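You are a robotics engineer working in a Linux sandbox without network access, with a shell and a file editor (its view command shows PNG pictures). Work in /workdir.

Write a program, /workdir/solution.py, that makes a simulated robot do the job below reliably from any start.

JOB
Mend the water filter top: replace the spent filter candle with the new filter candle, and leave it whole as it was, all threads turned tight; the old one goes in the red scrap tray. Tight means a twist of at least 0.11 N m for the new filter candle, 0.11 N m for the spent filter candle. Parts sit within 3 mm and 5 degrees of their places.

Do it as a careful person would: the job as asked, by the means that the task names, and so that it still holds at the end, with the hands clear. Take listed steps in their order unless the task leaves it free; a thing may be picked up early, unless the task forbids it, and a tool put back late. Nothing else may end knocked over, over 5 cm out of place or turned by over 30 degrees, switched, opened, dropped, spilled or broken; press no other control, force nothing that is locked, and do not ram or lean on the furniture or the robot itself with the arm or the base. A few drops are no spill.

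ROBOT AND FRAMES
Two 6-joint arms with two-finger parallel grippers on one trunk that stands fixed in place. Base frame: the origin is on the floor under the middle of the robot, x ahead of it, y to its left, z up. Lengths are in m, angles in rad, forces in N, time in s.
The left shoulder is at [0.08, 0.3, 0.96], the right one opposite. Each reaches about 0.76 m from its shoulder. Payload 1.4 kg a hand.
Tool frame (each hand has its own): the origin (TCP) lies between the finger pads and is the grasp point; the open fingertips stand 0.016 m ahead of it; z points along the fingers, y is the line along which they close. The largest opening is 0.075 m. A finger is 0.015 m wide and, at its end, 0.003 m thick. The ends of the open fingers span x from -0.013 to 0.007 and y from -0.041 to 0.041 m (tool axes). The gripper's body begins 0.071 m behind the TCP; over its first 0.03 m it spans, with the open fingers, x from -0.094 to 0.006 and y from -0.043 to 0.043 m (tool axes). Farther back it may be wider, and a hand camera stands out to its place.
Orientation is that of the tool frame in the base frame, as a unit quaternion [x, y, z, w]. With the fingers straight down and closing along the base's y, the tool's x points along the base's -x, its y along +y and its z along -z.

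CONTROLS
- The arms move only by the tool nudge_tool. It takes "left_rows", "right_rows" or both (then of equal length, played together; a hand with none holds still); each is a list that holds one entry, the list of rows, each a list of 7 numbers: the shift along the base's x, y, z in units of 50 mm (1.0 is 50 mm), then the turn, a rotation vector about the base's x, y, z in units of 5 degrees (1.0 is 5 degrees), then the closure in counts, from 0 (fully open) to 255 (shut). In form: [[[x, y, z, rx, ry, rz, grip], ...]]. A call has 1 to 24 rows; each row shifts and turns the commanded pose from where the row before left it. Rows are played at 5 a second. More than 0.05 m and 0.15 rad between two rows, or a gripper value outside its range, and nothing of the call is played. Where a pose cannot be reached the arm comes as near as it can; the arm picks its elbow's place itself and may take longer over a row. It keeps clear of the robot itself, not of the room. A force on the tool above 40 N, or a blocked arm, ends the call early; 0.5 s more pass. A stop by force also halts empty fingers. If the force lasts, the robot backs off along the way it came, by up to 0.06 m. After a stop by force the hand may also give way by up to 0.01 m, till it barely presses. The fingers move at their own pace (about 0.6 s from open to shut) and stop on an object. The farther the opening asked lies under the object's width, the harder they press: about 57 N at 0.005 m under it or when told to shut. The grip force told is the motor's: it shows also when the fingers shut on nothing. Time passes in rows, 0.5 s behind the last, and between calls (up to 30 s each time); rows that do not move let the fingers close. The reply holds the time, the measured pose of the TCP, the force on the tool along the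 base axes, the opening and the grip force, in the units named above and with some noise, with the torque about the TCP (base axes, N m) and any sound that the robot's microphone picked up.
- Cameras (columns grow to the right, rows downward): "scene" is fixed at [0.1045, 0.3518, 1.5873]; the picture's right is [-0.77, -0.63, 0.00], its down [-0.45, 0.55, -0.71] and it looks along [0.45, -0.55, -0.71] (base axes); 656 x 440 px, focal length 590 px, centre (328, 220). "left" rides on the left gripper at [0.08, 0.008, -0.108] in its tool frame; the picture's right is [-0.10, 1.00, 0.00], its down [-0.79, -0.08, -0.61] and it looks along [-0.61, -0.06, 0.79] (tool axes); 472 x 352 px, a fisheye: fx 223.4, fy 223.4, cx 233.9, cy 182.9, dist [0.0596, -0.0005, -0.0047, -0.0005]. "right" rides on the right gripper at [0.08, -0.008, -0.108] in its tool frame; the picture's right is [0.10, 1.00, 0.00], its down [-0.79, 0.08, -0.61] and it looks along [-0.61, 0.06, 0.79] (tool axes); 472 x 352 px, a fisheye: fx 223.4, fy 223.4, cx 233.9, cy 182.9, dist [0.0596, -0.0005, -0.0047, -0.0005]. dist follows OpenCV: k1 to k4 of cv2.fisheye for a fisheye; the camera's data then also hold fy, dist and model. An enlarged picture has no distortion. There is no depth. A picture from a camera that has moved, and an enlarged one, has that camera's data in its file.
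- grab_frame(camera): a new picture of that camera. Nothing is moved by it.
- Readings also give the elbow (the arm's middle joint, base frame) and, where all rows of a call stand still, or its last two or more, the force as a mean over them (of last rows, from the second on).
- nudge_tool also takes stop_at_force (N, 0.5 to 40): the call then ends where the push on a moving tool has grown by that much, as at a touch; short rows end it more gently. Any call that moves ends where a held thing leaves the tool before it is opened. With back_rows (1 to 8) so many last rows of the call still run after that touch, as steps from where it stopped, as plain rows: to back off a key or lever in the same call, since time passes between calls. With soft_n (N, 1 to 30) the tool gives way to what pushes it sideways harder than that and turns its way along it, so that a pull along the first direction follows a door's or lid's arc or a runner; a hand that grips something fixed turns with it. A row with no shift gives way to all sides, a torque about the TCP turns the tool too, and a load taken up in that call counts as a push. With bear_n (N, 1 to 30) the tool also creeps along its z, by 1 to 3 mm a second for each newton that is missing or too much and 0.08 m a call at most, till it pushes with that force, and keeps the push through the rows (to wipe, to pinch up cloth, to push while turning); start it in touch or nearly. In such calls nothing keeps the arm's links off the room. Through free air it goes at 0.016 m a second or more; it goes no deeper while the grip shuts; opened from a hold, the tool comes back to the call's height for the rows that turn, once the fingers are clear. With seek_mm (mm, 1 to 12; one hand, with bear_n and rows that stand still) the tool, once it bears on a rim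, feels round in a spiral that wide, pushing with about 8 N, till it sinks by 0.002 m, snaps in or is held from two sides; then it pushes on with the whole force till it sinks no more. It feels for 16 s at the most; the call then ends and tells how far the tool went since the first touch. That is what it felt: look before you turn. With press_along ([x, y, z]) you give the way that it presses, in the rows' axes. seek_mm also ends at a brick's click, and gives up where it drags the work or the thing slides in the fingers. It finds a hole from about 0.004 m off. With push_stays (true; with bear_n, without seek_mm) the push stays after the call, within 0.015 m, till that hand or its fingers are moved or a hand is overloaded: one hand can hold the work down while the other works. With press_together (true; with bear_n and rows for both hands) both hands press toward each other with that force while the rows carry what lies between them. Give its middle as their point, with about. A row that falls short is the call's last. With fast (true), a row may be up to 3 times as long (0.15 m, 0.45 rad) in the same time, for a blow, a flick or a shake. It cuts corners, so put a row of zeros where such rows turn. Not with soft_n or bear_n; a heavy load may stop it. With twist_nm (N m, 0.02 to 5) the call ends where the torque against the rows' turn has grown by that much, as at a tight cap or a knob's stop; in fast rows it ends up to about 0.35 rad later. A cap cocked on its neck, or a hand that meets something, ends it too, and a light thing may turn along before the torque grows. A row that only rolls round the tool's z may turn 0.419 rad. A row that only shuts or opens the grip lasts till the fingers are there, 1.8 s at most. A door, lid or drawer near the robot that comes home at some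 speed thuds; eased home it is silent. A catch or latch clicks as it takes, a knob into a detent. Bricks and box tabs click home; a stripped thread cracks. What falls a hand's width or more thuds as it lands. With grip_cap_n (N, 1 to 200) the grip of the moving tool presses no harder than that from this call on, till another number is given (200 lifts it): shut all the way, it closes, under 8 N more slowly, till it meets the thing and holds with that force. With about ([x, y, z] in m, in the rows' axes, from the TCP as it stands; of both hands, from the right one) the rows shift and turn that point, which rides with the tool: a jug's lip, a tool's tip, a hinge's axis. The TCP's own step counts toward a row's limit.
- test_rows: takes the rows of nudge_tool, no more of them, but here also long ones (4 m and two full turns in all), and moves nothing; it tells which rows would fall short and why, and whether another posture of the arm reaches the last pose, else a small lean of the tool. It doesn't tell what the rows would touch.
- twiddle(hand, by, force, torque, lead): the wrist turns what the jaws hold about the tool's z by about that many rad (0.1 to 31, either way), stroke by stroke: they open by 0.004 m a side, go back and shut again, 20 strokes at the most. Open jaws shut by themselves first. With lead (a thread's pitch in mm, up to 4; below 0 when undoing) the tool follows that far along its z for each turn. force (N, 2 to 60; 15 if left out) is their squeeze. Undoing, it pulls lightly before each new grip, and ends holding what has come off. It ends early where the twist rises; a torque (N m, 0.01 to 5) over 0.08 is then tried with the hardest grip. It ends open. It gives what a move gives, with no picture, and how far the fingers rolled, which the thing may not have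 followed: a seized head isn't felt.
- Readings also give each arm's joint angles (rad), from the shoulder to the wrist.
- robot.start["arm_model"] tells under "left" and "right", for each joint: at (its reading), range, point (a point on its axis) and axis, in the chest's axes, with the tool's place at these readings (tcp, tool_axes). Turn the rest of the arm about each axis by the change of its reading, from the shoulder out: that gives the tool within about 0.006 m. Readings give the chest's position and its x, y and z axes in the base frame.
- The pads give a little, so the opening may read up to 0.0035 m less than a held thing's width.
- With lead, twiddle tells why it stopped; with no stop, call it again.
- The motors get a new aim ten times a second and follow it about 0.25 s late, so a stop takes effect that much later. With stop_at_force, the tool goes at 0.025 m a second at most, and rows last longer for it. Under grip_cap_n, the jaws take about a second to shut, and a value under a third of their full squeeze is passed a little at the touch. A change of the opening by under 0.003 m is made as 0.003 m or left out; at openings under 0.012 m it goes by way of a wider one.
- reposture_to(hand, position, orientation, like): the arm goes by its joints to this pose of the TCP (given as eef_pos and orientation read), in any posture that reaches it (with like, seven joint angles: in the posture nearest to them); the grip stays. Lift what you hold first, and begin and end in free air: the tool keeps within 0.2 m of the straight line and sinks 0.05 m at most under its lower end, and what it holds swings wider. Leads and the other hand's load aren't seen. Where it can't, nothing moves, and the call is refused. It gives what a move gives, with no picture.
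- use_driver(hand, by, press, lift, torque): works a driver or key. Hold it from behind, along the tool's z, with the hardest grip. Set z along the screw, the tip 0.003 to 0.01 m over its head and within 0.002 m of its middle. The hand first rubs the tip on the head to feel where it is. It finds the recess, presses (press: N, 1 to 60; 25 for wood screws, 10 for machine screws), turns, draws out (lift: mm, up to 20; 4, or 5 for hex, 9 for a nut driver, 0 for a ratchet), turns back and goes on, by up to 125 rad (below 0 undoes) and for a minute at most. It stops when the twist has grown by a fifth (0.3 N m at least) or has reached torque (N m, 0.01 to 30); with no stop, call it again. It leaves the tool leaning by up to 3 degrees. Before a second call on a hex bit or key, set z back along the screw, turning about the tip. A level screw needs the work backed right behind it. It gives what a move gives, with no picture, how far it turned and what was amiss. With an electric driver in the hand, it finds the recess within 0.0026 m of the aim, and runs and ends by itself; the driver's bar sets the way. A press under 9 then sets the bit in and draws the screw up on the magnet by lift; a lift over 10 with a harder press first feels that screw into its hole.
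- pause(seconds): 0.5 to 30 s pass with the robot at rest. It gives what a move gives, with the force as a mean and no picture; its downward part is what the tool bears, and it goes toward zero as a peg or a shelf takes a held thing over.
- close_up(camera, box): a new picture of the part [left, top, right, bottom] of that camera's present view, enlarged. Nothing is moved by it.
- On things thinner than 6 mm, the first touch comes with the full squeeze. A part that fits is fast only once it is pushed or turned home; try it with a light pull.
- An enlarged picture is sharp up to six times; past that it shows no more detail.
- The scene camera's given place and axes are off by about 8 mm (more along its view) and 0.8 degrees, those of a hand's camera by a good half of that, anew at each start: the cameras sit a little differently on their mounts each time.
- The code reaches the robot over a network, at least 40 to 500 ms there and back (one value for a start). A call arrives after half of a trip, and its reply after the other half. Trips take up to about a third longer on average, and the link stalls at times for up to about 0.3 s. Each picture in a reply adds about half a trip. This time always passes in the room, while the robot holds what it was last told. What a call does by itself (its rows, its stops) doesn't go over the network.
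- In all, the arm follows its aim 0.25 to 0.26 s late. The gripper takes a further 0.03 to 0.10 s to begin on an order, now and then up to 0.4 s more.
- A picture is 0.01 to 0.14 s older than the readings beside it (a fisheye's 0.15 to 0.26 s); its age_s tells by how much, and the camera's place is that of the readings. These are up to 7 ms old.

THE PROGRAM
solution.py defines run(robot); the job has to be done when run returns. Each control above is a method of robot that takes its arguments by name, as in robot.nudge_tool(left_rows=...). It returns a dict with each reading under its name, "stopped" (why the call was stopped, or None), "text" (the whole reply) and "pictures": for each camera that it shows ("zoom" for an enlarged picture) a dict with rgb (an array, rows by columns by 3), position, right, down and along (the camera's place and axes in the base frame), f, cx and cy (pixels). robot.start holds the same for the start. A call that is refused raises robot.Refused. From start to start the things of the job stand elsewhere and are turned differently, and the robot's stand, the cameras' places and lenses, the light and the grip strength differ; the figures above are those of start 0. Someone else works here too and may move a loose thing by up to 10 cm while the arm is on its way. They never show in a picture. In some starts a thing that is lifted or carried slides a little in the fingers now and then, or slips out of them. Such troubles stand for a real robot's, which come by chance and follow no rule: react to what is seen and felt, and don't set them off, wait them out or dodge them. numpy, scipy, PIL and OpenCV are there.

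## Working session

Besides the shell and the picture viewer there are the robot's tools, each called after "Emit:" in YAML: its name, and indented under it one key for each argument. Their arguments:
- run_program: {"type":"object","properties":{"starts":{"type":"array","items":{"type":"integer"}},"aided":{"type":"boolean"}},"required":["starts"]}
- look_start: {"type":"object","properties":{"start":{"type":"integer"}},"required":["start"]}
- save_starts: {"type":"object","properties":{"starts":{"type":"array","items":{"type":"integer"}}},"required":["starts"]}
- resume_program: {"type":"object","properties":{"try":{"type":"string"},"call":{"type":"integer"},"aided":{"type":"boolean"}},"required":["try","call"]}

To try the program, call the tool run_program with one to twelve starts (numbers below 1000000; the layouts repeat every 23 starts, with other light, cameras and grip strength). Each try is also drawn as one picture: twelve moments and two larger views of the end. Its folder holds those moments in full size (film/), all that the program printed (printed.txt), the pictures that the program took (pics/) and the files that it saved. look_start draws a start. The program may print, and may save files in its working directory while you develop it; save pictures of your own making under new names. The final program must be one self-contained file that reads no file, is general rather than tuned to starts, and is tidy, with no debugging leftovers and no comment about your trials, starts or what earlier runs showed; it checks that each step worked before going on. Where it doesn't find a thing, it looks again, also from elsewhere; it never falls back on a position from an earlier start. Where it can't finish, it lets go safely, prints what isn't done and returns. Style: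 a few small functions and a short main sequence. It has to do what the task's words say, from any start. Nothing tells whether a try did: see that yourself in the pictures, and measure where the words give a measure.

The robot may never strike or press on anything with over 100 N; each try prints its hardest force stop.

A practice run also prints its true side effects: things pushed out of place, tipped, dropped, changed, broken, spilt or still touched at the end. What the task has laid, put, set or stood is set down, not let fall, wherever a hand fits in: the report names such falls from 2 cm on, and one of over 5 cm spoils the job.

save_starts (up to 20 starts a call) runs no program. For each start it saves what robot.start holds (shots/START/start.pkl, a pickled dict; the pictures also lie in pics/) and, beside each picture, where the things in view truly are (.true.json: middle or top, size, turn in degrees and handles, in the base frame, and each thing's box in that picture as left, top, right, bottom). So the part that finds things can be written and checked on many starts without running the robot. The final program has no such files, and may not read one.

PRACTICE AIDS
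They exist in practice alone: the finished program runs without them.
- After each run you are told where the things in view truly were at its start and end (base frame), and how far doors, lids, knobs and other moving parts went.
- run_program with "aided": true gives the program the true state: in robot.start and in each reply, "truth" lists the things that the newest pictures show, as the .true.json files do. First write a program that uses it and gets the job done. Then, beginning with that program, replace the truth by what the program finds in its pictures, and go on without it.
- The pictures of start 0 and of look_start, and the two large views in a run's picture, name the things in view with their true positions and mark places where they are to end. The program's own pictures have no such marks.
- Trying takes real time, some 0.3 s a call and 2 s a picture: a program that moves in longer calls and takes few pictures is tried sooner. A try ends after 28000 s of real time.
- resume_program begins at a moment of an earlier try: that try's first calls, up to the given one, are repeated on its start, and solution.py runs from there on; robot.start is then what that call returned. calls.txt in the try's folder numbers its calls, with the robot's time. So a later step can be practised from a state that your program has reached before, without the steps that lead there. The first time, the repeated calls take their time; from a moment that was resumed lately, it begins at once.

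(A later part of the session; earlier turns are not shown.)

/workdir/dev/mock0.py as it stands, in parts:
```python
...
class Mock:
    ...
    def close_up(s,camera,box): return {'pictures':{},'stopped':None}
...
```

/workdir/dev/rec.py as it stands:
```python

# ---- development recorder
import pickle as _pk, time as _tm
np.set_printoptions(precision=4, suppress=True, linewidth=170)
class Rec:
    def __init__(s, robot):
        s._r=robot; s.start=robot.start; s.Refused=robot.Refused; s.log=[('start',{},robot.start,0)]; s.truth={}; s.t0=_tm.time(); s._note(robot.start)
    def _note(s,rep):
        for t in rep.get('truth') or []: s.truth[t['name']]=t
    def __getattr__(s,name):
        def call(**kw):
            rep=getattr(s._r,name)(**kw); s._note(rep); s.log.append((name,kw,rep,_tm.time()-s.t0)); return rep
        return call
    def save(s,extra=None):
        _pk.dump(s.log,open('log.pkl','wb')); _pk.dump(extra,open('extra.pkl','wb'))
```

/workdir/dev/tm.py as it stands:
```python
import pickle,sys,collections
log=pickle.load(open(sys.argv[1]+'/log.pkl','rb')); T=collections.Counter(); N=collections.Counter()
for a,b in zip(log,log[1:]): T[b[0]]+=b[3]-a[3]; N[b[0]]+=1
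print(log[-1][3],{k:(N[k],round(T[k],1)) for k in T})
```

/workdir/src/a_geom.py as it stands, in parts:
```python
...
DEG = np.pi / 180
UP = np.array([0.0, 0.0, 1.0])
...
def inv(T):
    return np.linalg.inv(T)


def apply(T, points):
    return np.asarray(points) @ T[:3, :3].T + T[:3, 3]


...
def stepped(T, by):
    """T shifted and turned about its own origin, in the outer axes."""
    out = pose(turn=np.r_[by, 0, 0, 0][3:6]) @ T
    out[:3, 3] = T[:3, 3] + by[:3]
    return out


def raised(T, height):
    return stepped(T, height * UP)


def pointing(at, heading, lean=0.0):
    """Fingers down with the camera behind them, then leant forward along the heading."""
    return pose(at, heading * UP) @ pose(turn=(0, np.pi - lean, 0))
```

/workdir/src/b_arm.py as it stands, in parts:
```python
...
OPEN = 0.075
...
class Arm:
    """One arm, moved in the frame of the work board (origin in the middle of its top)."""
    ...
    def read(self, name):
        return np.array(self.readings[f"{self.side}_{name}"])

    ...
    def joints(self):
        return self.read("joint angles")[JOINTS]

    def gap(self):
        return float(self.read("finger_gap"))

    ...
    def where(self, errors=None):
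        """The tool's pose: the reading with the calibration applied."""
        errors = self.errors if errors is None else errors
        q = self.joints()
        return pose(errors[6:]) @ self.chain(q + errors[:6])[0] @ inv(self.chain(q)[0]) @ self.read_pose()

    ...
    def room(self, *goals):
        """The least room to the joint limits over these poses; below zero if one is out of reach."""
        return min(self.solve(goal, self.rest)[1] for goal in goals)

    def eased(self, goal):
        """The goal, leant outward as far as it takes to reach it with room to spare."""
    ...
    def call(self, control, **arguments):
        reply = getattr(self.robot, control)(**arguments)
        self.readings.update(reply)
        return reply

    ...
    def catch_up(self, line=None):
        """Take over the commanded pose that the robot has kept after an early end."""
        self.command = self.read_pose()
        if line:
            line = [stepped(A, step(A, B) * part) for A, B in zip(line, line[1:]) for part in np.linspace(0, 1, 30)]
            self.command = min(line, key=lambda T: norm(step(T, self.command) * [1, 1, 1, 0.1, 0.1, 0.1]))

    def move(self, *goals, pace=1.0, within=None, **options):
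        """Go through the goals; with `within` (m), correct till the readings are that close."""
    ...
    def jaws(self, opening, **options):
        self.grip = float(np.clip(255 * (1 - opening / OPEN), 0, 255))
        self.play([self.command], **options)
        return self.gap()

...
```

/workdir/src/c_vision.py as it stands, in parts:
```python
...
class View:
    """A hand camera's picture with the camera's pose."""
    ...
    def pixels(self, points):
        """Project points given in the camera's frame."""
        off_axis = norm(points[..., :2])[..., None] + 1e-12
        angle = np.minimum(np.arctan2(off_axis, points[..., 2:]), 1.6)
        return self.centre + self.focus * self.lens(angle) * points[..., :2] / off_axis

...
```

View /workdir/tmp/b.png

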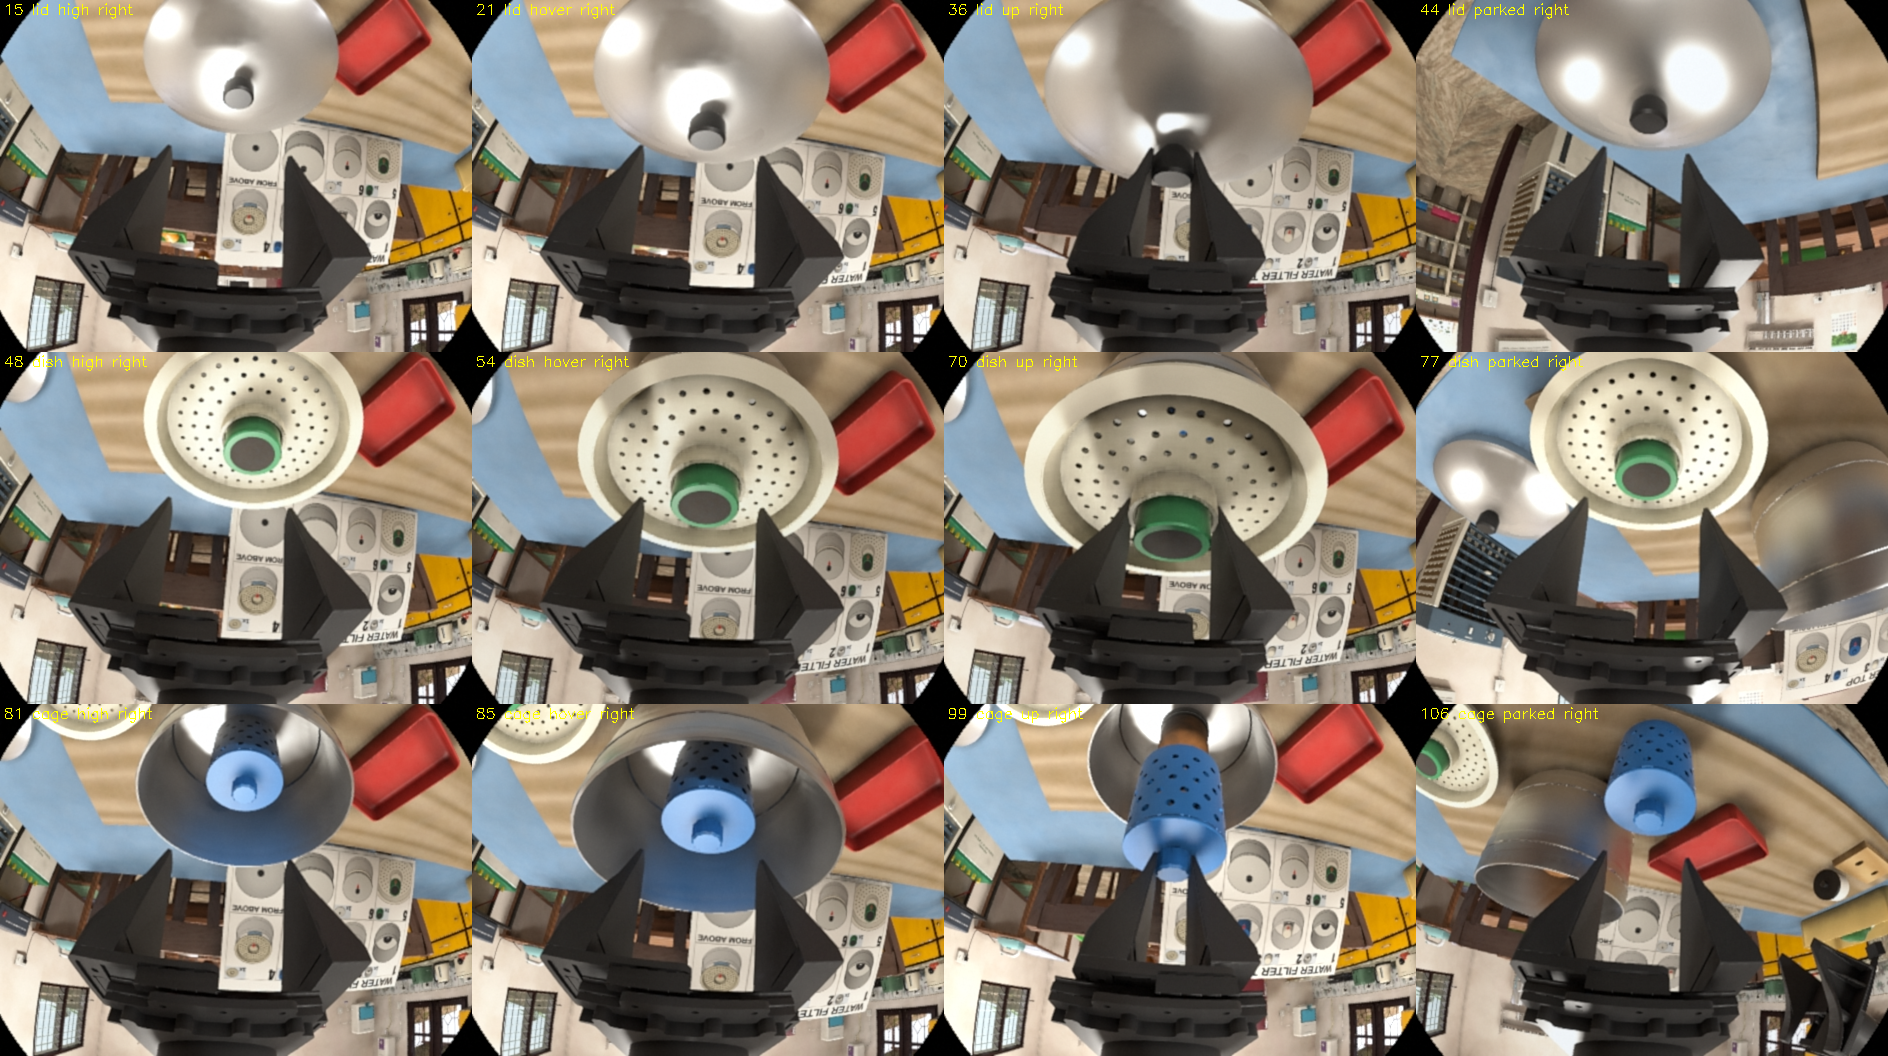

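```bash
cd /workdir; cat > dev/lg.py <<'EOF'
import sys,pickle,numpy as np
np.set_printoptions(precision=1,suppress=True,linewidth=200)
log=pickle.load(open(sys.argv[1]+'/log.pkl','rb'))
for i in range(int(sys.argv[2]),min(len(log),int(sys.argv[3])+1)):
    n,kw,r,t=log[i]; h='left' if 'left_rows' in kw or kw.get('hand')=='left' else 'right'
    if 'time_s' not in r: print(i,n,kw.get('camera')); continue
    rows=np.array(kw.get(h+'_rows',[[[0]*7]])[0]); o={k:v for k,v in kw.items() if 'rows' not in k}
    print(i,n[:5],h[0],r['time_s'],len(rows),rows[:,:3].sum(0)*50,rows[:,3:6].sum(0)*5,'->',np.array(r[h+'_eef_pos'])*1000,'F',np.array(r[h+'_contact_force']),'Tz',r[h+'_torque'][2],'g',r[h+'_finger_gap'],o or '',(r['stopped'] or '')[:int(sys.argv[4]) if len(sys.argv)>4 else 70])
EOF
python3 dev/lg.py runs/007_start0 57 70
cat > dev/e5.py <<'EOF'
def run(robot):
    old=_pk.load(open('/workdir/runs/007_start0/log.pkl','rb')); ex=_pk.load(open('/workdir/runs/007_start0/extra.pkl','rb'))
    print(robot.start.keys())
    robot=Rec(robot); extra={'views':[]}; rd={}
    for n,kw,r,t in old: rd.update(r)
    robot.start=old[0][2]; r0=dict(robot.start); L,R=[Arm(robot,h,r0) for h in ('left','right')]; r0.update(rd); rd=r0
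    for a,e in zip((L,R),ex['errors']):
        a.errors=e; a.mount=[v[4] for v in ex['views'] if v[2]==a.side][-1]; a.catch_up()
    try: main(robot,extra,L,R,rd)
    finally: robot.save(extra)
def main(robot,extra,L,R,rd):
    B=np.array([.547,-.11,.747])
    def sh(tag,a=R):
        print(len(robot.log)-1,tag,rd['time_s'],a.where()[:3,3],'F',a.read('contact_force'),a.gap(),(rd['stopped'] or '')[:40])
    def look(a,tag):
        v=a.look(); extra['views'].append((len(robot.log)-1,tag,a.side,v.camera,a.mount,a.gap()))
        for n in('filter chamber','spent filter candle'):
            t=robot.truth.get(n); print('   ',t and (np.array(t['centre'])-B,t['yaw'],t['tilt']))
        return v
    def zoom(a,P,size,tag):
        C=a.where()@a.mount; u,v=View(robot.start['pictures'][a.side],C).pixels(apply(inv(C),P)); h=size*.75
        robot.close_up(camera=a.side,box=[int(max(0,u-size)),int(max(0,v-h)),int(min(471,u+size)),int(min(351,v+h))]); extra['views'].append((len(robot.log)-1,tag,'zoom'+a.side,C,a.mount,a.gap()))
    c=np.array([0,-.2,0])
    G=pointing(c+.073*UP,80*DEG); print(R.room(G),R.room(raised(G,.04)))
    R.move(R.eased(raised(G,.09))); look(R,'high'); R.move(R.eased(raised(G,.035)),within=.001); look(R,'hover'); R.move(G,pace=.3,within=.001); sh('at'); look(R,'at')
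    R.jaws(OPEN,grip_cap_n=200)
    for k in range(3):
        r=R.call('twiddle',hand='right',by=-12,force=25,lead=-1.5); R.catch_up(); sh('tw'); print([l for l in r['text'].split('\n') if not l.startswith(('left','chest','right_'))],R.joints()); look(R,'tw')
        if R.gap()<.052: break
    R.grip=255.
    W=R.where(); R.move(R.eased(raised(W,.03)),pace=.3); sh('up'); look(R,'up')
    R.move(R.eased(raised(W,.15)),pace=.5); look(R,'out'); zoom(R,apply(R.where(),[0,0,.025]),60,'held'); zoom(L,apply(R.where(),[0,0,.025]),35,'held')
    R.move(R.eased(stepped(raised(W,.13),np.r_[-.02,.12,0]))); zoom(R,c+.02*UP,45,'floor');  look(R,'side'); zoom(L,apply(R.where(),[0,0,.025]),45,'held')
EOF
cat src/a_geom.py src/b_arm.py src/c_vision.py dev/rec.py dev/e5.py > solution.py
```

```text
57 nudge r 63.2 1 [0. 0. 0.] [ 0.  0. -0.] -> [ 544.4 -311.   897.6] F [ 0.4  0.8 -0.2] Tz 0.05 g 0.0749  
58 nudge r 64.3 3 [ -0.5   0.  -35. ] [-0. -0. -0.] -> [ 548.6 -310.9  873.4] F [-0.2 -0.1  0.9] Tz -0.02 g 0.0749  
59 nudge r 65.1 1 [-4.3 -1.  -6.7] [-0.1  1.3  0.1] -> [ 546.2 -311.5  870.5] F [ 1.4 -0.7  0.9] Tz -0.03 g 0.0749  
60 nudge r 65.9 1 [-2.3 -0.4 -4.1] [-0.3  0.9  0.1] -> [ 545.1 -311.2  868.4] F [ 1.1 -0.2  1.5] Tz 0.02 g 0.0749  
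61 nudge r 66.6 1 [-1.4 -0.7 -2.2] [-0.1  0.5  0.1] -> [ 545.1 -311.6  868.2] F [-3.4 -0.3  1.7] Tz -0.01 g 0.0749  
62 nudge r 67.4 1 [-1.4 -0.4 -2.1] [-0.2  0.4  0. ] -> [ 545.2 -312.   868.2] F [ 1.4 -0.2  3.1] Tz -0.04 g 0.0749  
63 grab_frame right
64 nudge r 69.1 1 [0. 0. 0.] [-0. -0. -0.] -> [ 545.3 -311.2  868.2] F [-1.1 -0.3  3.3] Tz -0.01 g 0.0528 {'grip_cap_n': 35} 
65 nudge r 70.3 3 [ 0.7 -0.  45. ] [-0. -0. -0.] -> [ 535.  -311.8  893.8] F [ 0.6  0.2 -2. ] Tz 0.0 g 0.0528  
66 nudge r 71.3 2 [ 7.4  0.1 15. ] [-0.1 -2.2  0. ] -> [ 542.2 -311.1  905.9] F [ 3.5 -0.3 -1.1] Tz 0.03 g 0.0528  
67 nudge r 72.1 1 [ 1.5 -0.7  0.1] [ 0.1 -0.9 -0.1] -> [ 544.5 -311.6  905.5] F [ 2.1 -0.5 -0.2] Tz 0.01 g 0.0528  
68 nudge r 72.9 1 [-0.4 -0.3 -0. ] [ 0.2 -0.4 -0.1] -> [ 544.1 -311.6  903.4] F [ 4.7 -0.2 -1.2] Tz 0.0 g 0.0528  
69 nudge r 73.7 1 [-0.1 -0.3 -0. ] [ 0.1 -0.3  0. ] -> [ 543.7 -312.5  903.6] F [ 6.4  0.1 -0.6] Tz 0.0 g 0.0528  
70 grab_frame right
```

Emit:
resume_program:
  try: "runs/007_start0"
  call: 109
  aided: true

```text
start 0: the program ran to its end; ended at 133 s after 25 calls; force stops 0; side effects: fl chamber was pushed out of place; fl old is still touched; picture: runs/008_start0/film.png
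truly, at the start (base frame, m): chamber lid middle [0.547, -0.31, 0.889], turned -90.0 degrees; new filter candle middle [0.505, 0.145, 0.774], turned 13.0 degrees; red scrap tray top [0.532, -0.123, 0.751], turned 66.0 degrees; filter chamber middle [0.547, -0.31, 0.808], turned -90.0 degrees; scrap tray middle [0.532, -0.123, 0.762], turned -24.0 degrees; filter work board middle [0.547, -0.11, 0.748], turned -90.0 degrees
truly, at the end (base frame, m): candle cage middle [0.42, -0.235, 0.794], turned -82.0 degrees; strainer dish middle [0.45, -0.478, 0.757], turned -116.0 degrees; carbon cartridge middle [0.451, -0.478, 0.766], turned -116.0 degrees; chamber lid middle [0.461, -0.671, 0.76], turned -131.0 degrees; new filter candle middle [0.505, 0.145, 0.774], turned 13.0 degrees; spent filter candle middle [0.504, -0.183, 0.878], turned -88.0 degrees; red scrap tray top [0.532, -0.123, 0.751], turned 66.0 degrees; filter chamber middle [0.503, -0.184, 0.892], turned -88.0 degrees; scrap tray middle [0.532, -0.123, 0.762], turned -24.0 degrees; filter work board middle [0.547, -0.11, 0.748], turned -90.0 degrees; leaflet middle [0.83, -0.104, 0.868], turned -90.0 degrees
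dict_keys(['stopped', 'text', 'time_s', 'left_eef_pos', 'left_orientation', 'left_contact_force', 'left_torque', 'left_finger_gap', 'left_grasp_force', 'left_joint angles', 'left_elbow', 'right_eef_pos', 'right_orientation', 'right_contact_force', 'right_torque', 'right_finger_gap', 'right_grasp_force', 'right_joint angles', 'right_elbow', "right joints allow a turn about the tool's z of", 'chest position', 'chest axes', 'truth', 'pictures', 'arm_model'])
0.22690467040050288 0.059875724313323664
    (array([ 0.   , -0.2  ,  0.061]), -90.0, 0)
    (array([ 0.   , -0.2  ,  0.048]), -90.0, 0)
    (array([ 0.   , -0.2  ,  0.061]), -90.0, 0)
    (array([ 0.   , -0.2  ,  0.048]), -90.0, 0)
11 at 123.0 [ 0.0025 -0.1996  0.0854] F [ 5.7  0.6 10. ] 0.0742 
    (array([ 0.   , -0.2  ,  0.061]), -90.0, 0)
    (array([ 0.   , -0.2  ,  0.048]), -90.0, 0)
14 tw 127.1 [-0.0011 -0.2006  0.0811] F [-8.3 -0.2  1.8] 0.0518 the wrist has no room to roll
['time_s: 127.1', 'fingers rolled: 0.0', 'strokes: 0', 'stopped: the wrist has no room to roll'] [ 0.049  1.134  0.714  1.356  1.515 -1.398]
    (array([ 0.   , -0.2  ,  0.061]), -90.0, 0)
    (array([ 0.   , -0.2  ,  0.048]), -90.0, 0)
16 up 128.4 [-0.0094 -0.1992  0.082 ] F [ 8.9  1.4 -0.3] 0.0512 
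    (array([-0.007, -0.2  ,  0.061]), -89.0, 0)
    (array([-0.007, -0.2  ,  0.048]), -89.0, 0)
    (array([-0.027, -0.194,  0.147]), -89.0, 4)
    (array([-0.026, -0.194,  0.134]), -89.0, 4)
    (array([-0.044, -0.074,  0.145]), -88.0, 4)
    (array([-0.043, -0.073,  0.131]), -88.0, 4)
```

```bash
cd /workdir; d=$(ls -d runs/* | tail -1); cat $d/printed.txt | head -c 2500; python3 dev/tm.py $d
```

```text
dict_keys(['stopped', 'text', 'time_s', 'left_eef_pos', 'left_orientation', 'left_contact_force', 'left_torque', 'left_finger_gap', 'left_grasp_force', 'left_joint angles', 'left_elbow', 'right_eef_pos', 'right_orientation', 'right_contact_force', 'right_torque', 'right_finger_gap', 'right_grasp_force', 'right_joint angles', 'right_elbow', "right joints allow a turn about the tool's z of", 'chest position', 'chest axes', 'truth', 'pictures', 'arm_model'])
0.22690467040050288 0.059875724313323664
    (array([ 0.   , -0.2  ,  0.061]), -90.0, 0)
    (array([ 0.   , -0.2  ,  0.048]), -90.0, 0)
    (array([ 0.   , -0.2  ,  0.061]), -90.0, 0)
    (array([ 0.   , -0.2  ,  0.048]), -90.0, 0)
11 at 123.0 [ 0.0025 -0.1996  0.0854] F [ 5.7  0.6 10. ] 0.0742 
    (array([ 0.   , -0.2  ,  0.061]), -90.0, 0)
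    (array([ 0.   , -0.2  ,  0.048]), -90.0, 0)
14 tw 127.1 [-0.0011 -0.2006  0.0811] F [-8.3 -0.2  1.8] 0.0518 the wrist has no room to roll
['time_s: 127.1', 'fingers rolled: 0.0', 'strokes: 0', 'stopped: the wrist has no room to roll'] [ 0.049  1.134  0.714  1.356  1.515 -1.398]
    (array([ 0.   , -0.2  ,  0.061]), -90.0, 0)
    (array([ 0.   , -0.2  ,  0.048]), -90.0, 0)
16 up 128.4 [-0.0094 -0.1992  0.082 ] F [ 8.9  1.4 -0.3] 0.0512 
    (array([-0.007, -0.2  ,  0.061]), -89.0, 0)
    (array([-0.007, -0.2  ,  0.048]), -89.0, 0)
    (array([-0.027, -0.194,  0.147]), -89.0, 4)
    (array([-0.026, -0.194,  0.134]), -89.0, 4)
    (array([-0.044, -0.074,  0.145]), -88.0, 4)
    (array([-0.043, -0.073,  0.131]), -88.0, 4)
62.45726490020752 {'nudge_tool': (13, 37.9), 'grab_frame': (7, 11.5), 'twiddle': (1, 8.2), 'close_up': (4, 4.9)}
```

```bash
cd /workdir; ls; ls src dev runs; cat src/a_geom.py src/b_arm.py
```

```text
dev
mont.py
pics
runs
shots
solution.py
src
start0
tmp
dev:
cam.py
e1.py
e2.py
e3.py
e4.py
e5.py
kin.py
lg.py
mock0.py
model0.py
o1.py
o2.py
o3.py
o4.py
o5.py
o6.py
rec.py
sv.py
t1.py
t2.py
tm.py
xlib.py

runs:
002_start0
003_start0
004_start0
005_start0
006_start0
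007_start0
008_start0

src:
a_geom.py
b_arm.py
c_vision.py
import cv2
import numpy as np
from scipy.linalg import block_diag
from scipy.ndimage import map_coordinates
from scipy.optimize import least_squares
from scipy.spatial.transform import Rotation

DEG = np.pi / 180
UP = np.array([0.0, 0.0, 1.0])


class Trouble(Exception):
    """A step did not work."""


# ---------------------------------------------------------------- poses (4 x 4)

def pose(at=(0, 0, 0), turn=(0, 0, 0)):
    T = np.eye(4)
    T[:3, :3] = cv2.Rodrigues(np.array(turn, float))[0]
    T[:3, 3] = at
    return T


def turn_of(T):
    return Rotation.from_matrix(T[:3, :3]).as_rotvec()


def inv(T):
    return np.linalg.inv(T)


def apply(T, points):
    return np.asarray(points) @ T[:3, :3].T + T[:3, 3]


def norm(v):
    return np.linalg.norm(v, axis=-1)


def unit(v):
    return v / (norm(v)[..., None] + 1e-12)


def step(A, B):
    """Shift and turn, in the outer axes, that lead from pose A to pose B."""
    return np.r_[B[:3, 3] - A[:3, 3], turn_of(B @ inv(A))]


def stepped(T, by):
    """T shifted and turned about its own origin, in the outer axes."""
    out = pose(turn=np.r_[by, 0, 0, 0][3:6]) @ T
    out[:3, 3] = T[:3, 3] + by[:3]
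    return out


def raised(T, height):
    return stepped(T, height * UP)


def pointing(at, heading, lean=0.0):
    """Fingers down with the camera behind them, then leant forward along the heading."""
    return pose(at, heading * UP) @ pose(turn=(0, np.pi - lean, 0))


# ---------------------------------------------------------------- arms

JOINTS = [0, 1, 3, 4, 5, 6]
OPEN = 0.075


def parts_of(way, pace):
    """Fractions that cut a way into rows of at most `pace` times the longest row."""
    count = int(max(norm(way[:3]) / 0.05, norm(way[3:]) / 0.15) / pace) + 1
    return np.arange(1, count + 1) / count


class Arm:
    """One arm, moved in the frame of the work board (origin in the middle of its top)."""

    def __init__(self, robot, side, readings):
        self.robot, self.side, self.readings = robot, side, readings
        model = robot.start["arm_model"][side]
        chest = np.array(robot.start["chest position"])
        self.rest = np.array(model["at"])[JOINTS]
        self.range = np.array(model["range"])[JOINTS]
        self.pivots = np.array(model["point"])[JOINTS] + chest
        self.axes = unit(np.array(model["axis"])[JOINTS])
        tool = Rotation.from_matrix(np.transpose(model["tool_axes"])).as_rotvec()
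        self.tool = pose(model["tcp"] + chest, tool)
        self.errors = np.zeros(9)  # six joint offsets, then the shift from base to board
        self.doubt = np.diag(np.r_[np.array([4, 0.7, 0.7, 4, 3, 4]) * DEG, 0.2, 0.2, 0.02] ** 2)
        self.mount = self.told_mount(robot.start["pictures"][side])
        self.mount[:3, 3] = 0.08, 0.008 if side == "left" else -0.008, -0.108
        self.command = self.read_pose()
        self.trim = np.zeros(6)  # added to the command against friction and sag
        self.grip = 0.0

    def read(self, name):
        return np.array(self.readings[f"{self.side}_{name}"])

    def read_pose(self):
        return pose(self.read("eef_pos"), Rotation.from_quat(self.read("orientation")).as_rotvec())

    def told_mount(self, picture):
        axes = np.transpose([picture["right"], picture["down"], picture["along"]])
        return inv(self.read_pose()) @ pose(picture["position"], Rotation.from_matrix(axes).as_rotvec())

    def joints(self):
        return self.read("joint angles")[JOINTS]

    def gap(self):
        return float(self.read("finger_gap"))

    def chain(self, q):
        """Tool pose and Jacobian at the joint angles q."""
        T, axes, pivots = np.eye(4), [], []
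        for axis, pivot, angle in zip(self.axes, self.pivots, q - self.rest):
            axes.append(T[:3, :3] @ axis)
            pivots.append(apply(T, pivot))
            joint = pose(turn=axis * angle)
            joint[:3, 3] = pivot - apply(joint, pivot)
            T = T @ joint
        T = T @ self.tool
        return T, np.c_[np.cross(axes, T[:3, 3] - pivots), axes].T

    def where(self, errors=None):
        """The tool's pose: the reading with the calibration applied."""
        errors = self.errors if errors is None else errors
        q = self.joints()
        return pose(errors[6:]) @ self.chain(q + errors[:6])[0] @ inv(self.chain(q)[0]) @ self.read_pose()

    def solve(self, goal, q):
        """Joint readings that bring the tool nearest to the goal, and the room left to their limits."""
        goal = pose(-self.errors[6:]) @ goal
        weights = np.repeat([10.0, 1.0], 3)
        low, high = self.range.T.copy()
        low[2] = 0.3  # the elbow is straight a little below this
        for _ in range(30):
            T, jacobian = self.chain(q + self.errors[:6])
            miss, jacobian = weights * step(T, goal), weights[:, None] * jacobian
            if norm(miss) < 2e-4:
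                return q, min((q - low).min(), (high - q).min())
            for _ in range(2):
                change = np.linalg.solve(jacobian.T @ jacobian + 1e-3 * np.eye(6), jacobian.T @ miss)
                jacobian = jacobian * ~((q <= low) & (change < 0) | (q >= high) & (change > 0))
            q = np.clip(q + change * min(1, 0.4 / (abs(change).max() + 1e-9)), low, high)
        return q, -norm(miss)

    def room(self, *goals):
        """The least room to the joint limits over these poses; below zero if one is out of reach."""
        return min(self.solve(goal, self.rest)[1] for goal in goals)

    def eased(self, goal):
        """The goal, leant outward as far as it takes to reach it with room to spare."""
        heading = self.heading(goal[:3, 3])
        for lean in np.arange(0, 60, 3) * DEG:
            leant = stepped(goal, np.r_[0, 0, 0, lean * np.sin(heading), -lean * np.cos(heading), 0])
            if self.room(leant) > 0.08:
                return leant
        return goal

    def heading(self, point):
        """Direction from the shoulder to a point."""
        x, y = (point[:2] - self.errors[6:8]) - self.pivots[0][:2]
        return np.arctan2(y, x)

    def aims(self, goals, pace):
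        """Commanded poses, one a row, along straight lines through the goals."""
        here, q, aims = self.where(), self.joints(), [self.command]
        lead = step(self.read_pose(), self.command)
        for goal in goals:
            way = step(here, goal)
            for part in parts_of(way, 0.8 * pace):
                q = self.solve(stepped(here, way * part), q)[0]
                last = aims[-1]
                row = step(last, stepped(self.chain(q)[0], lead + (self.trim - lead) * part))
                aims += [stepped(last, row * share) for share in parts_of(row, 0.98)]
            here, lead = goal, self.trim
        return aims[1:]

    def rows(self, aims):
        rows = []
        for before, aim in zip([self.command] + aims, aims):
            way = step(before, aim)
            rows.append([*map(float, way / np.repeat([0.05, 5 * DEG], 3)), self.grip])
        return rows

    def call(self, control, **arguments):
        reply = getattr(self.robot, control)(**arguments)
        self.readings.update(reply)
        return reply

    def play(self, aims, **options):
        """Play commanded poses; returns why they were cut short, or None."""
        for first in range(0, len(aims), 24):
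            batch = aims[first:first + 24]
            stopped = self.call("nudge_tool", **{f"{self.side}_rows": [self.rows(batch)]}, **options)["stopped"]
            if stopped:
                self.catch_up([self.command] + batch if "row's line" in stopped else None)
                return stopped
            self.command = batch[-1]

    def catch_up(self, line=None):
        """Take over the commanded pose that the robot has kept after an early end."""
        self.command = self.read_pose()
        if line:
            line = [stepped(A, step(A, B) * part) for A, B in zip(line, line[1:]) for part in np.linspace(0, 1, 30)]
            self.command = min(line, key=lambda T: norm(step(T, self.command) * [1, 1, 1, 0.1, 0.1, 0.1]))

    def move(self, *goals, pace=1.0, within=None, **options):
        """Go through the goals; with `within` (m), correct till the readings are that close."""
        stopped = self.play(self.aims(goals, pace), **options)
        for _ in range(4 if within else 0):
            miss = step(self.where(), goals[-1])
            if stopped or (norm(miss[:3]) < within and norm(miss[3:]) < 8 * within):
                break
            limit = np.repeat([0.012, 0.04], 3)
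            self.trim = np.clip(self.trim + 0.85 * miss, -limit, limit)
            stopped = self.play(self.aims(goals[-1:], pace), **options)
        return stopped

    def jaws(self, opening, **options):
        self.grip = float(np.clip(255 * (1 - opening / OPEN), 0, 255))
        self.play([self.command], **options)
        return self.gap()

    def look(self):
        picture = self.robot.grab_frame(camera=self.side)["pictures"][self.side]
        return View(picture, self.where() @ self.mount)
```

```bash
cd /workdir; cat src/c_vision.py
```

```text
# ---------------------------------------------------------------- pictures

class View:
    """A hand camera's picture with the camera's pose."""

    def __init__(self, picture, camera):
        self.camera = camera
        self.rgb = np.asarray(picture["rgb"])
        self.focus, self.centre = picture["f"], np.array([picture["cx"], picture["cy"]])
        self.lens = np.poly1d([c for k in picture["dist"][::-1] for c in (k, 0)] + [1, 0])
        rgb = cv2.GaussianBlur(self.rgb.astype(np.float32), (0, 0), 0.6)
        red, green, blue = np.log(rgb + 12).transpose(2, 0, 1)
        # brightness, blue against yellow and green against red; light and shade change only the first
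        self.colours = np.dstack([rgb.mean(2) / 200, blue - (red + green) / 2, green - red])
        self.usable = np.ones(self.rgb.shape[:2], np.uint8)
        v, u = np.indices(self.usable.shape)
        self.usable[np.hypot(u - self.centre[0], v - self.centre[1]) > 1.1 * self.focus] = 0
        self.usable[[0, 1, -2, -1]] = self.usable[:, [0, 1, -2, -1]] = 0

    def pixels(self, points):
        """Project points given in the camera's frame."""
        off_axis = norm(points[..., :2])[..., None] + 1e-12
        angle = np.minimum(np.arctan2(off_axis, points[..., 2:]), 1.6)
        return self.centre + self.focus * self.lens(angle) * points[..., :2] / off_axis

    def rays(self, pixels):
        """Directions, in the board's frame, that pixels look along."""
        flat = (np.asarray(pixels, float) - self.centre) / self.focus
        angles = np.linspace(0, 1.6, 400)
        angle = np.interp(norm(flat), self.lens(angles), angles)[..., None]
        return np.concatenate([np.sin(angle) * unit(flat), np.cos(angle)], -1) @ self.camera[:3, :3].T

    def on_level(self, pixels, height):
        rays = self.rays(pixels)
        return self.camera[:3, 3] + rays * ((height - self.camera[2, 3]) / np.minimum(rays[..., 2:], -0.05))

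    def sample(self, pixels):
        where = [pixels[..., 1], pixels[..., 0]]
        return np.stack([map_coordinates(c, where, order=1, mode="nearest") for c in self.colours.transpose(2, 0, 1)], -1)

    def sees(self, pixels):
        return map_coordinates(self.usable, [pixels[..., 1], pixels[..., 0]], order=0) > 0

    def across(self, points, along):
        """Pixels of edge points (camera's frame) and the picture's directions across the edge."""
        pixels = self.pixels(points)
        along = unit(self.pixels(points + 1e-4 * along) - pixels)
        return pixels, along[..., ::-1] * [1, -1]

    def edges(self, pixels, across, contrast, reach):
        """The strongest step of the expected kind within `reach` pixels of each point."""
        offsets = np.arange(-reach - 1.5, reach + 1.6, 0.5)
        colours = self.sample(pixels[:, None] + offsets[:, None] * across[:, None])
        strength = strength_of(colours[:, 4:] - colours[:, :-4], contrast[:, None])
        offsets, index = offsets[2:-2], np.arange(len(pixels))
        best = np.argmax((strength * (1 - 0.4 * (offsets / reach) ** 2))[:, 1:-1], 1) + 1
        left, peak, right = (strength[index, best + k] for k in (-1, 0, 1))
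        shift = offsets[best] + np.clip(0.25 * (left - right) / np.minimum(left - 2 * peak + right, -1e-6), -0.7, 0.7)
        found = pixels + shift[:, None] * across
        return found, (peak > 0.05) & (abs(shift) <= reach) & self.sees(found)


BRIGHTER, BLUER, ANY = (1, 0, 0), (0, 1, 0), (0, 0, 0)


def strength_of(change, contrast):
    """How far a change of colour goes the expected way; its plain size where none is expected."""
    return np.where(contrast.any(-1), (change * contrast).sum(-1), norm(change))


def polyline(corners, contrast, count):
    """Edge samples, each a row of place, direction and the contrast from its left to its right."""
    parts = (np.arange(count)[:, None] + 0.5) / count
    return np.vstack([np.c_[a + parts * (b - a), np.tile(np.r_[unit(b - a), contrast], (count, 1))]
                      for a, b in zip(corners, corners[1:])])


def fit(view, outline, place, doubt, reaches):
    """Pull an outline onto the picture's edges.

    place(x) is the thing's pose in the camera's frame, where x has the mean zero and the
    covariance `doubt`; outline(eye) gives its edge samples as seen from a point of its frame.
    Returns x, its covariance and the share of the outline that lies on edges.
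    """
    x, prior, share = np.zeros(len(doubt)), np.linalg.cholesky(inv(doubt)).T, 0.0
    for reach in reaches:
        T = place(x)
        samples = outline(inv(T)[:3, 3])
        pixels, across = view.across(apply(T, samples[:, :3]), samples[:, 3:6] @ T[:3, :3].T)
        found, good = view.edges(pixels, across, samples[:, 6:], reach)
        if good.sum() < 8:
            return x, doubt, 0.0
        slack = max(0.5, reach / 5)

        def misses(x):
            return ((view.pixels(apply(place(x), samples[good, :3])) - found[good]) * across[good]).sum(1)

        def cost(x):
            miss = misses(x) / slack
            return np.r_[np.sign(miss) * np.sqrt(np.log1p(miss ** 2)), prior @ x]

        result = least_squares(cost, x, x_scale=np.sqrt(np.diag(doubt)), max_nfev=12)
        x = result.x
        share = (abs(misses(x)) < 1).sum() / max(view.sees(pixels).sum(), 30)
    return x, inv(result.jac.T @ result.jac), share


# ---------------------------------------------------------------- calibration

FINGER_Z = np.array([16.3, 12.3, 6.3, 0.3, -9.7, -19.7, -29.7]) / 1000
FINGER_BACK_X = np.array([-4.7, -8.3, -13.8, -18.6, -24.8, -31.6, -37.9]) / 1000
FINGER_THICK = np.array([2.6, 3.4, 4.4, 5.5, 7.2, 11.2, 15.4]) / 1000
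FINGER_FRONT_X = 0.0063
BOARD = np.array([0.34, 0.88, 0.012])


def finger_corners(gap):
    """Both fingers' outlines in the tool's frame, as the hand's camera sees them."""
    inner = np.c_[FINGER_BACK_X, np.full(7, gap / 2), FINGER_Z]
    outer = np.c_[np.full(7, FINGER_FRONT_X), gap / 2 + FINGER_THICK, FINGER_Z]
    finger = np.vstack([inner[::-1], [FINGER_FRONT_X, gap / 2, FINGER_Z[0]], outer])
    return finger, finger[::-1] * [1, -1, 1]


def hide_hand(view, arm):
    """Mark the pixels that the hand itself covers."""
    for finger in finger_corners(arm.gap()):
        side = np.sign(finger[0, 1])
        root = [[FINGER_FRONT_X, side * (arm.gap() / 2 + 0.036), -0.071], [-0.065, side * arm.gap() / 2, -0.071]]
        corners = np.vstack([finger, root[::int(side)]])
        pixels = view.pixels(apply(inv(arm.mount), corners)).round().astype(np.int32)
        cv2.fillPoly(view.usable, [pixels], 0)
        cv2.polylines(view.usable, [pixels], True, 0, 6)
    body = np.linspace([-0.06, -0.08, -0.06], [-0.06, 0.08, -0.06], 9)
    pixels = np.vstack([view.pixels(apply(inv(arm.mount), body)), [[420, 270], [420, 360], [50, 360], [50, 270]]])
    cv2.fillPoly(view.usable, [pixels.round().astype(np.int32)], 0)
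    return view


def calibrate_mount(arm, view):
    """Find the camera's place on the hand from where it shows the fingers."""
    samples = np.vstack([polyline(finger, BRIGHTER, 3) for finger in finger_corners(arm.gap())])
    x, _, share = fit(view, lambda eye: samples, lambda x: inv(pose(x) @ arm.mount),
                      np.eye(3) * 0.005 ** 2, (16, 10, 6, 3, 2))
    if share > 0.7:
        arm.mount = pose(x) @ arm.mount
    return share > 0.7


def board_outline(eye):
    corners = np.array([[1, 1, 0], [-1, 1, 0], [-1, -1, 0], [1, -1, 0], [1, 1, 0]]) * BOARD / 2
    sides = []
    for a, b in zip(corners, corners[1:]):
        drop = BOARD[2] * UP * ((eye - (a + b) / 2) @ (a + b) > 0)
        sides.append(polyline([b - drop, a - drop], BLUER, 40))
    return np.vstack(sides)


def find_board(arm, view):
    """Rough calibration: try many places of the board against the blue top around it."""
    rng = np.random.default_rng(0)
    samples = board_outline(UP)[::2]
    outward = np.cross(UP, samples[:, 3:6])
    camera = arm.where(np.zeros(9)) @ arm.mount
    mean = np.r_[arm.pivots[0][0] + 0.43, 0, TABLE_HEIGHT + BOARD[2], 0, 0, 0]
    spread = np.array([0.1, 0.15, 0.004, 0.05, 0.05, 0.06])
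    for width in (0.04, 0.03, 0.025, 0.02, 0.015, 0.012):
        tries = mean + spread * rng.standard_normal((2500, 6))
        turns = Rotation.from_rotvec(tries[:, 3:]).as_matrix() @ camera[:3, :3]
        inside, outside = (view.pixels((samples[:, :3] + k * width * outward + tries[:, None, :3] - camera[:3, 3]) @ turns)
                           for k in (-1, 1))
        change = np.clip(view.sample(outside) - view.sample(inside), -0.5, 0.5)[..., 1]
        best = tries[np.argsort(-(change * view.sees(inside) * view.sees(outside)).sum(1))[:40]]
        mean, spread = best.mean(0), best.std(0) * 1.2
    goal = stepped(camera, np.r_[-mean[:3], mean[3:]]) @ inv(arm.mount)
    arm.errors[3:6] = np.linalg.solve(arm.chain(arm.joints())[1][3:, 3:], mean[3:])
    arm.errors[6:] += step(arm.where(), goal)[:3]


def calibrate_joints(arm, view, reaches):
    """Improve the joint offsets and the board's place from the board's edges."""
    play = np.diag(np.repeat([0.0015, 0.25 * DEG], 3) ** 2)
    x, doubt, share = fit(view, board_outline, lambda x: inv(stepped(arm.where(arm.errors + x[:9]), x[9:]) @ arm.mount),
                          block_diag(arm.doubt, play), reaches)
    if share > 0.4:
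        arm.errors, arm.doubt = arm.errors + x[:9], doubt[:9, :9]
    return share


TABLE_HEIGHT = 0.735
```

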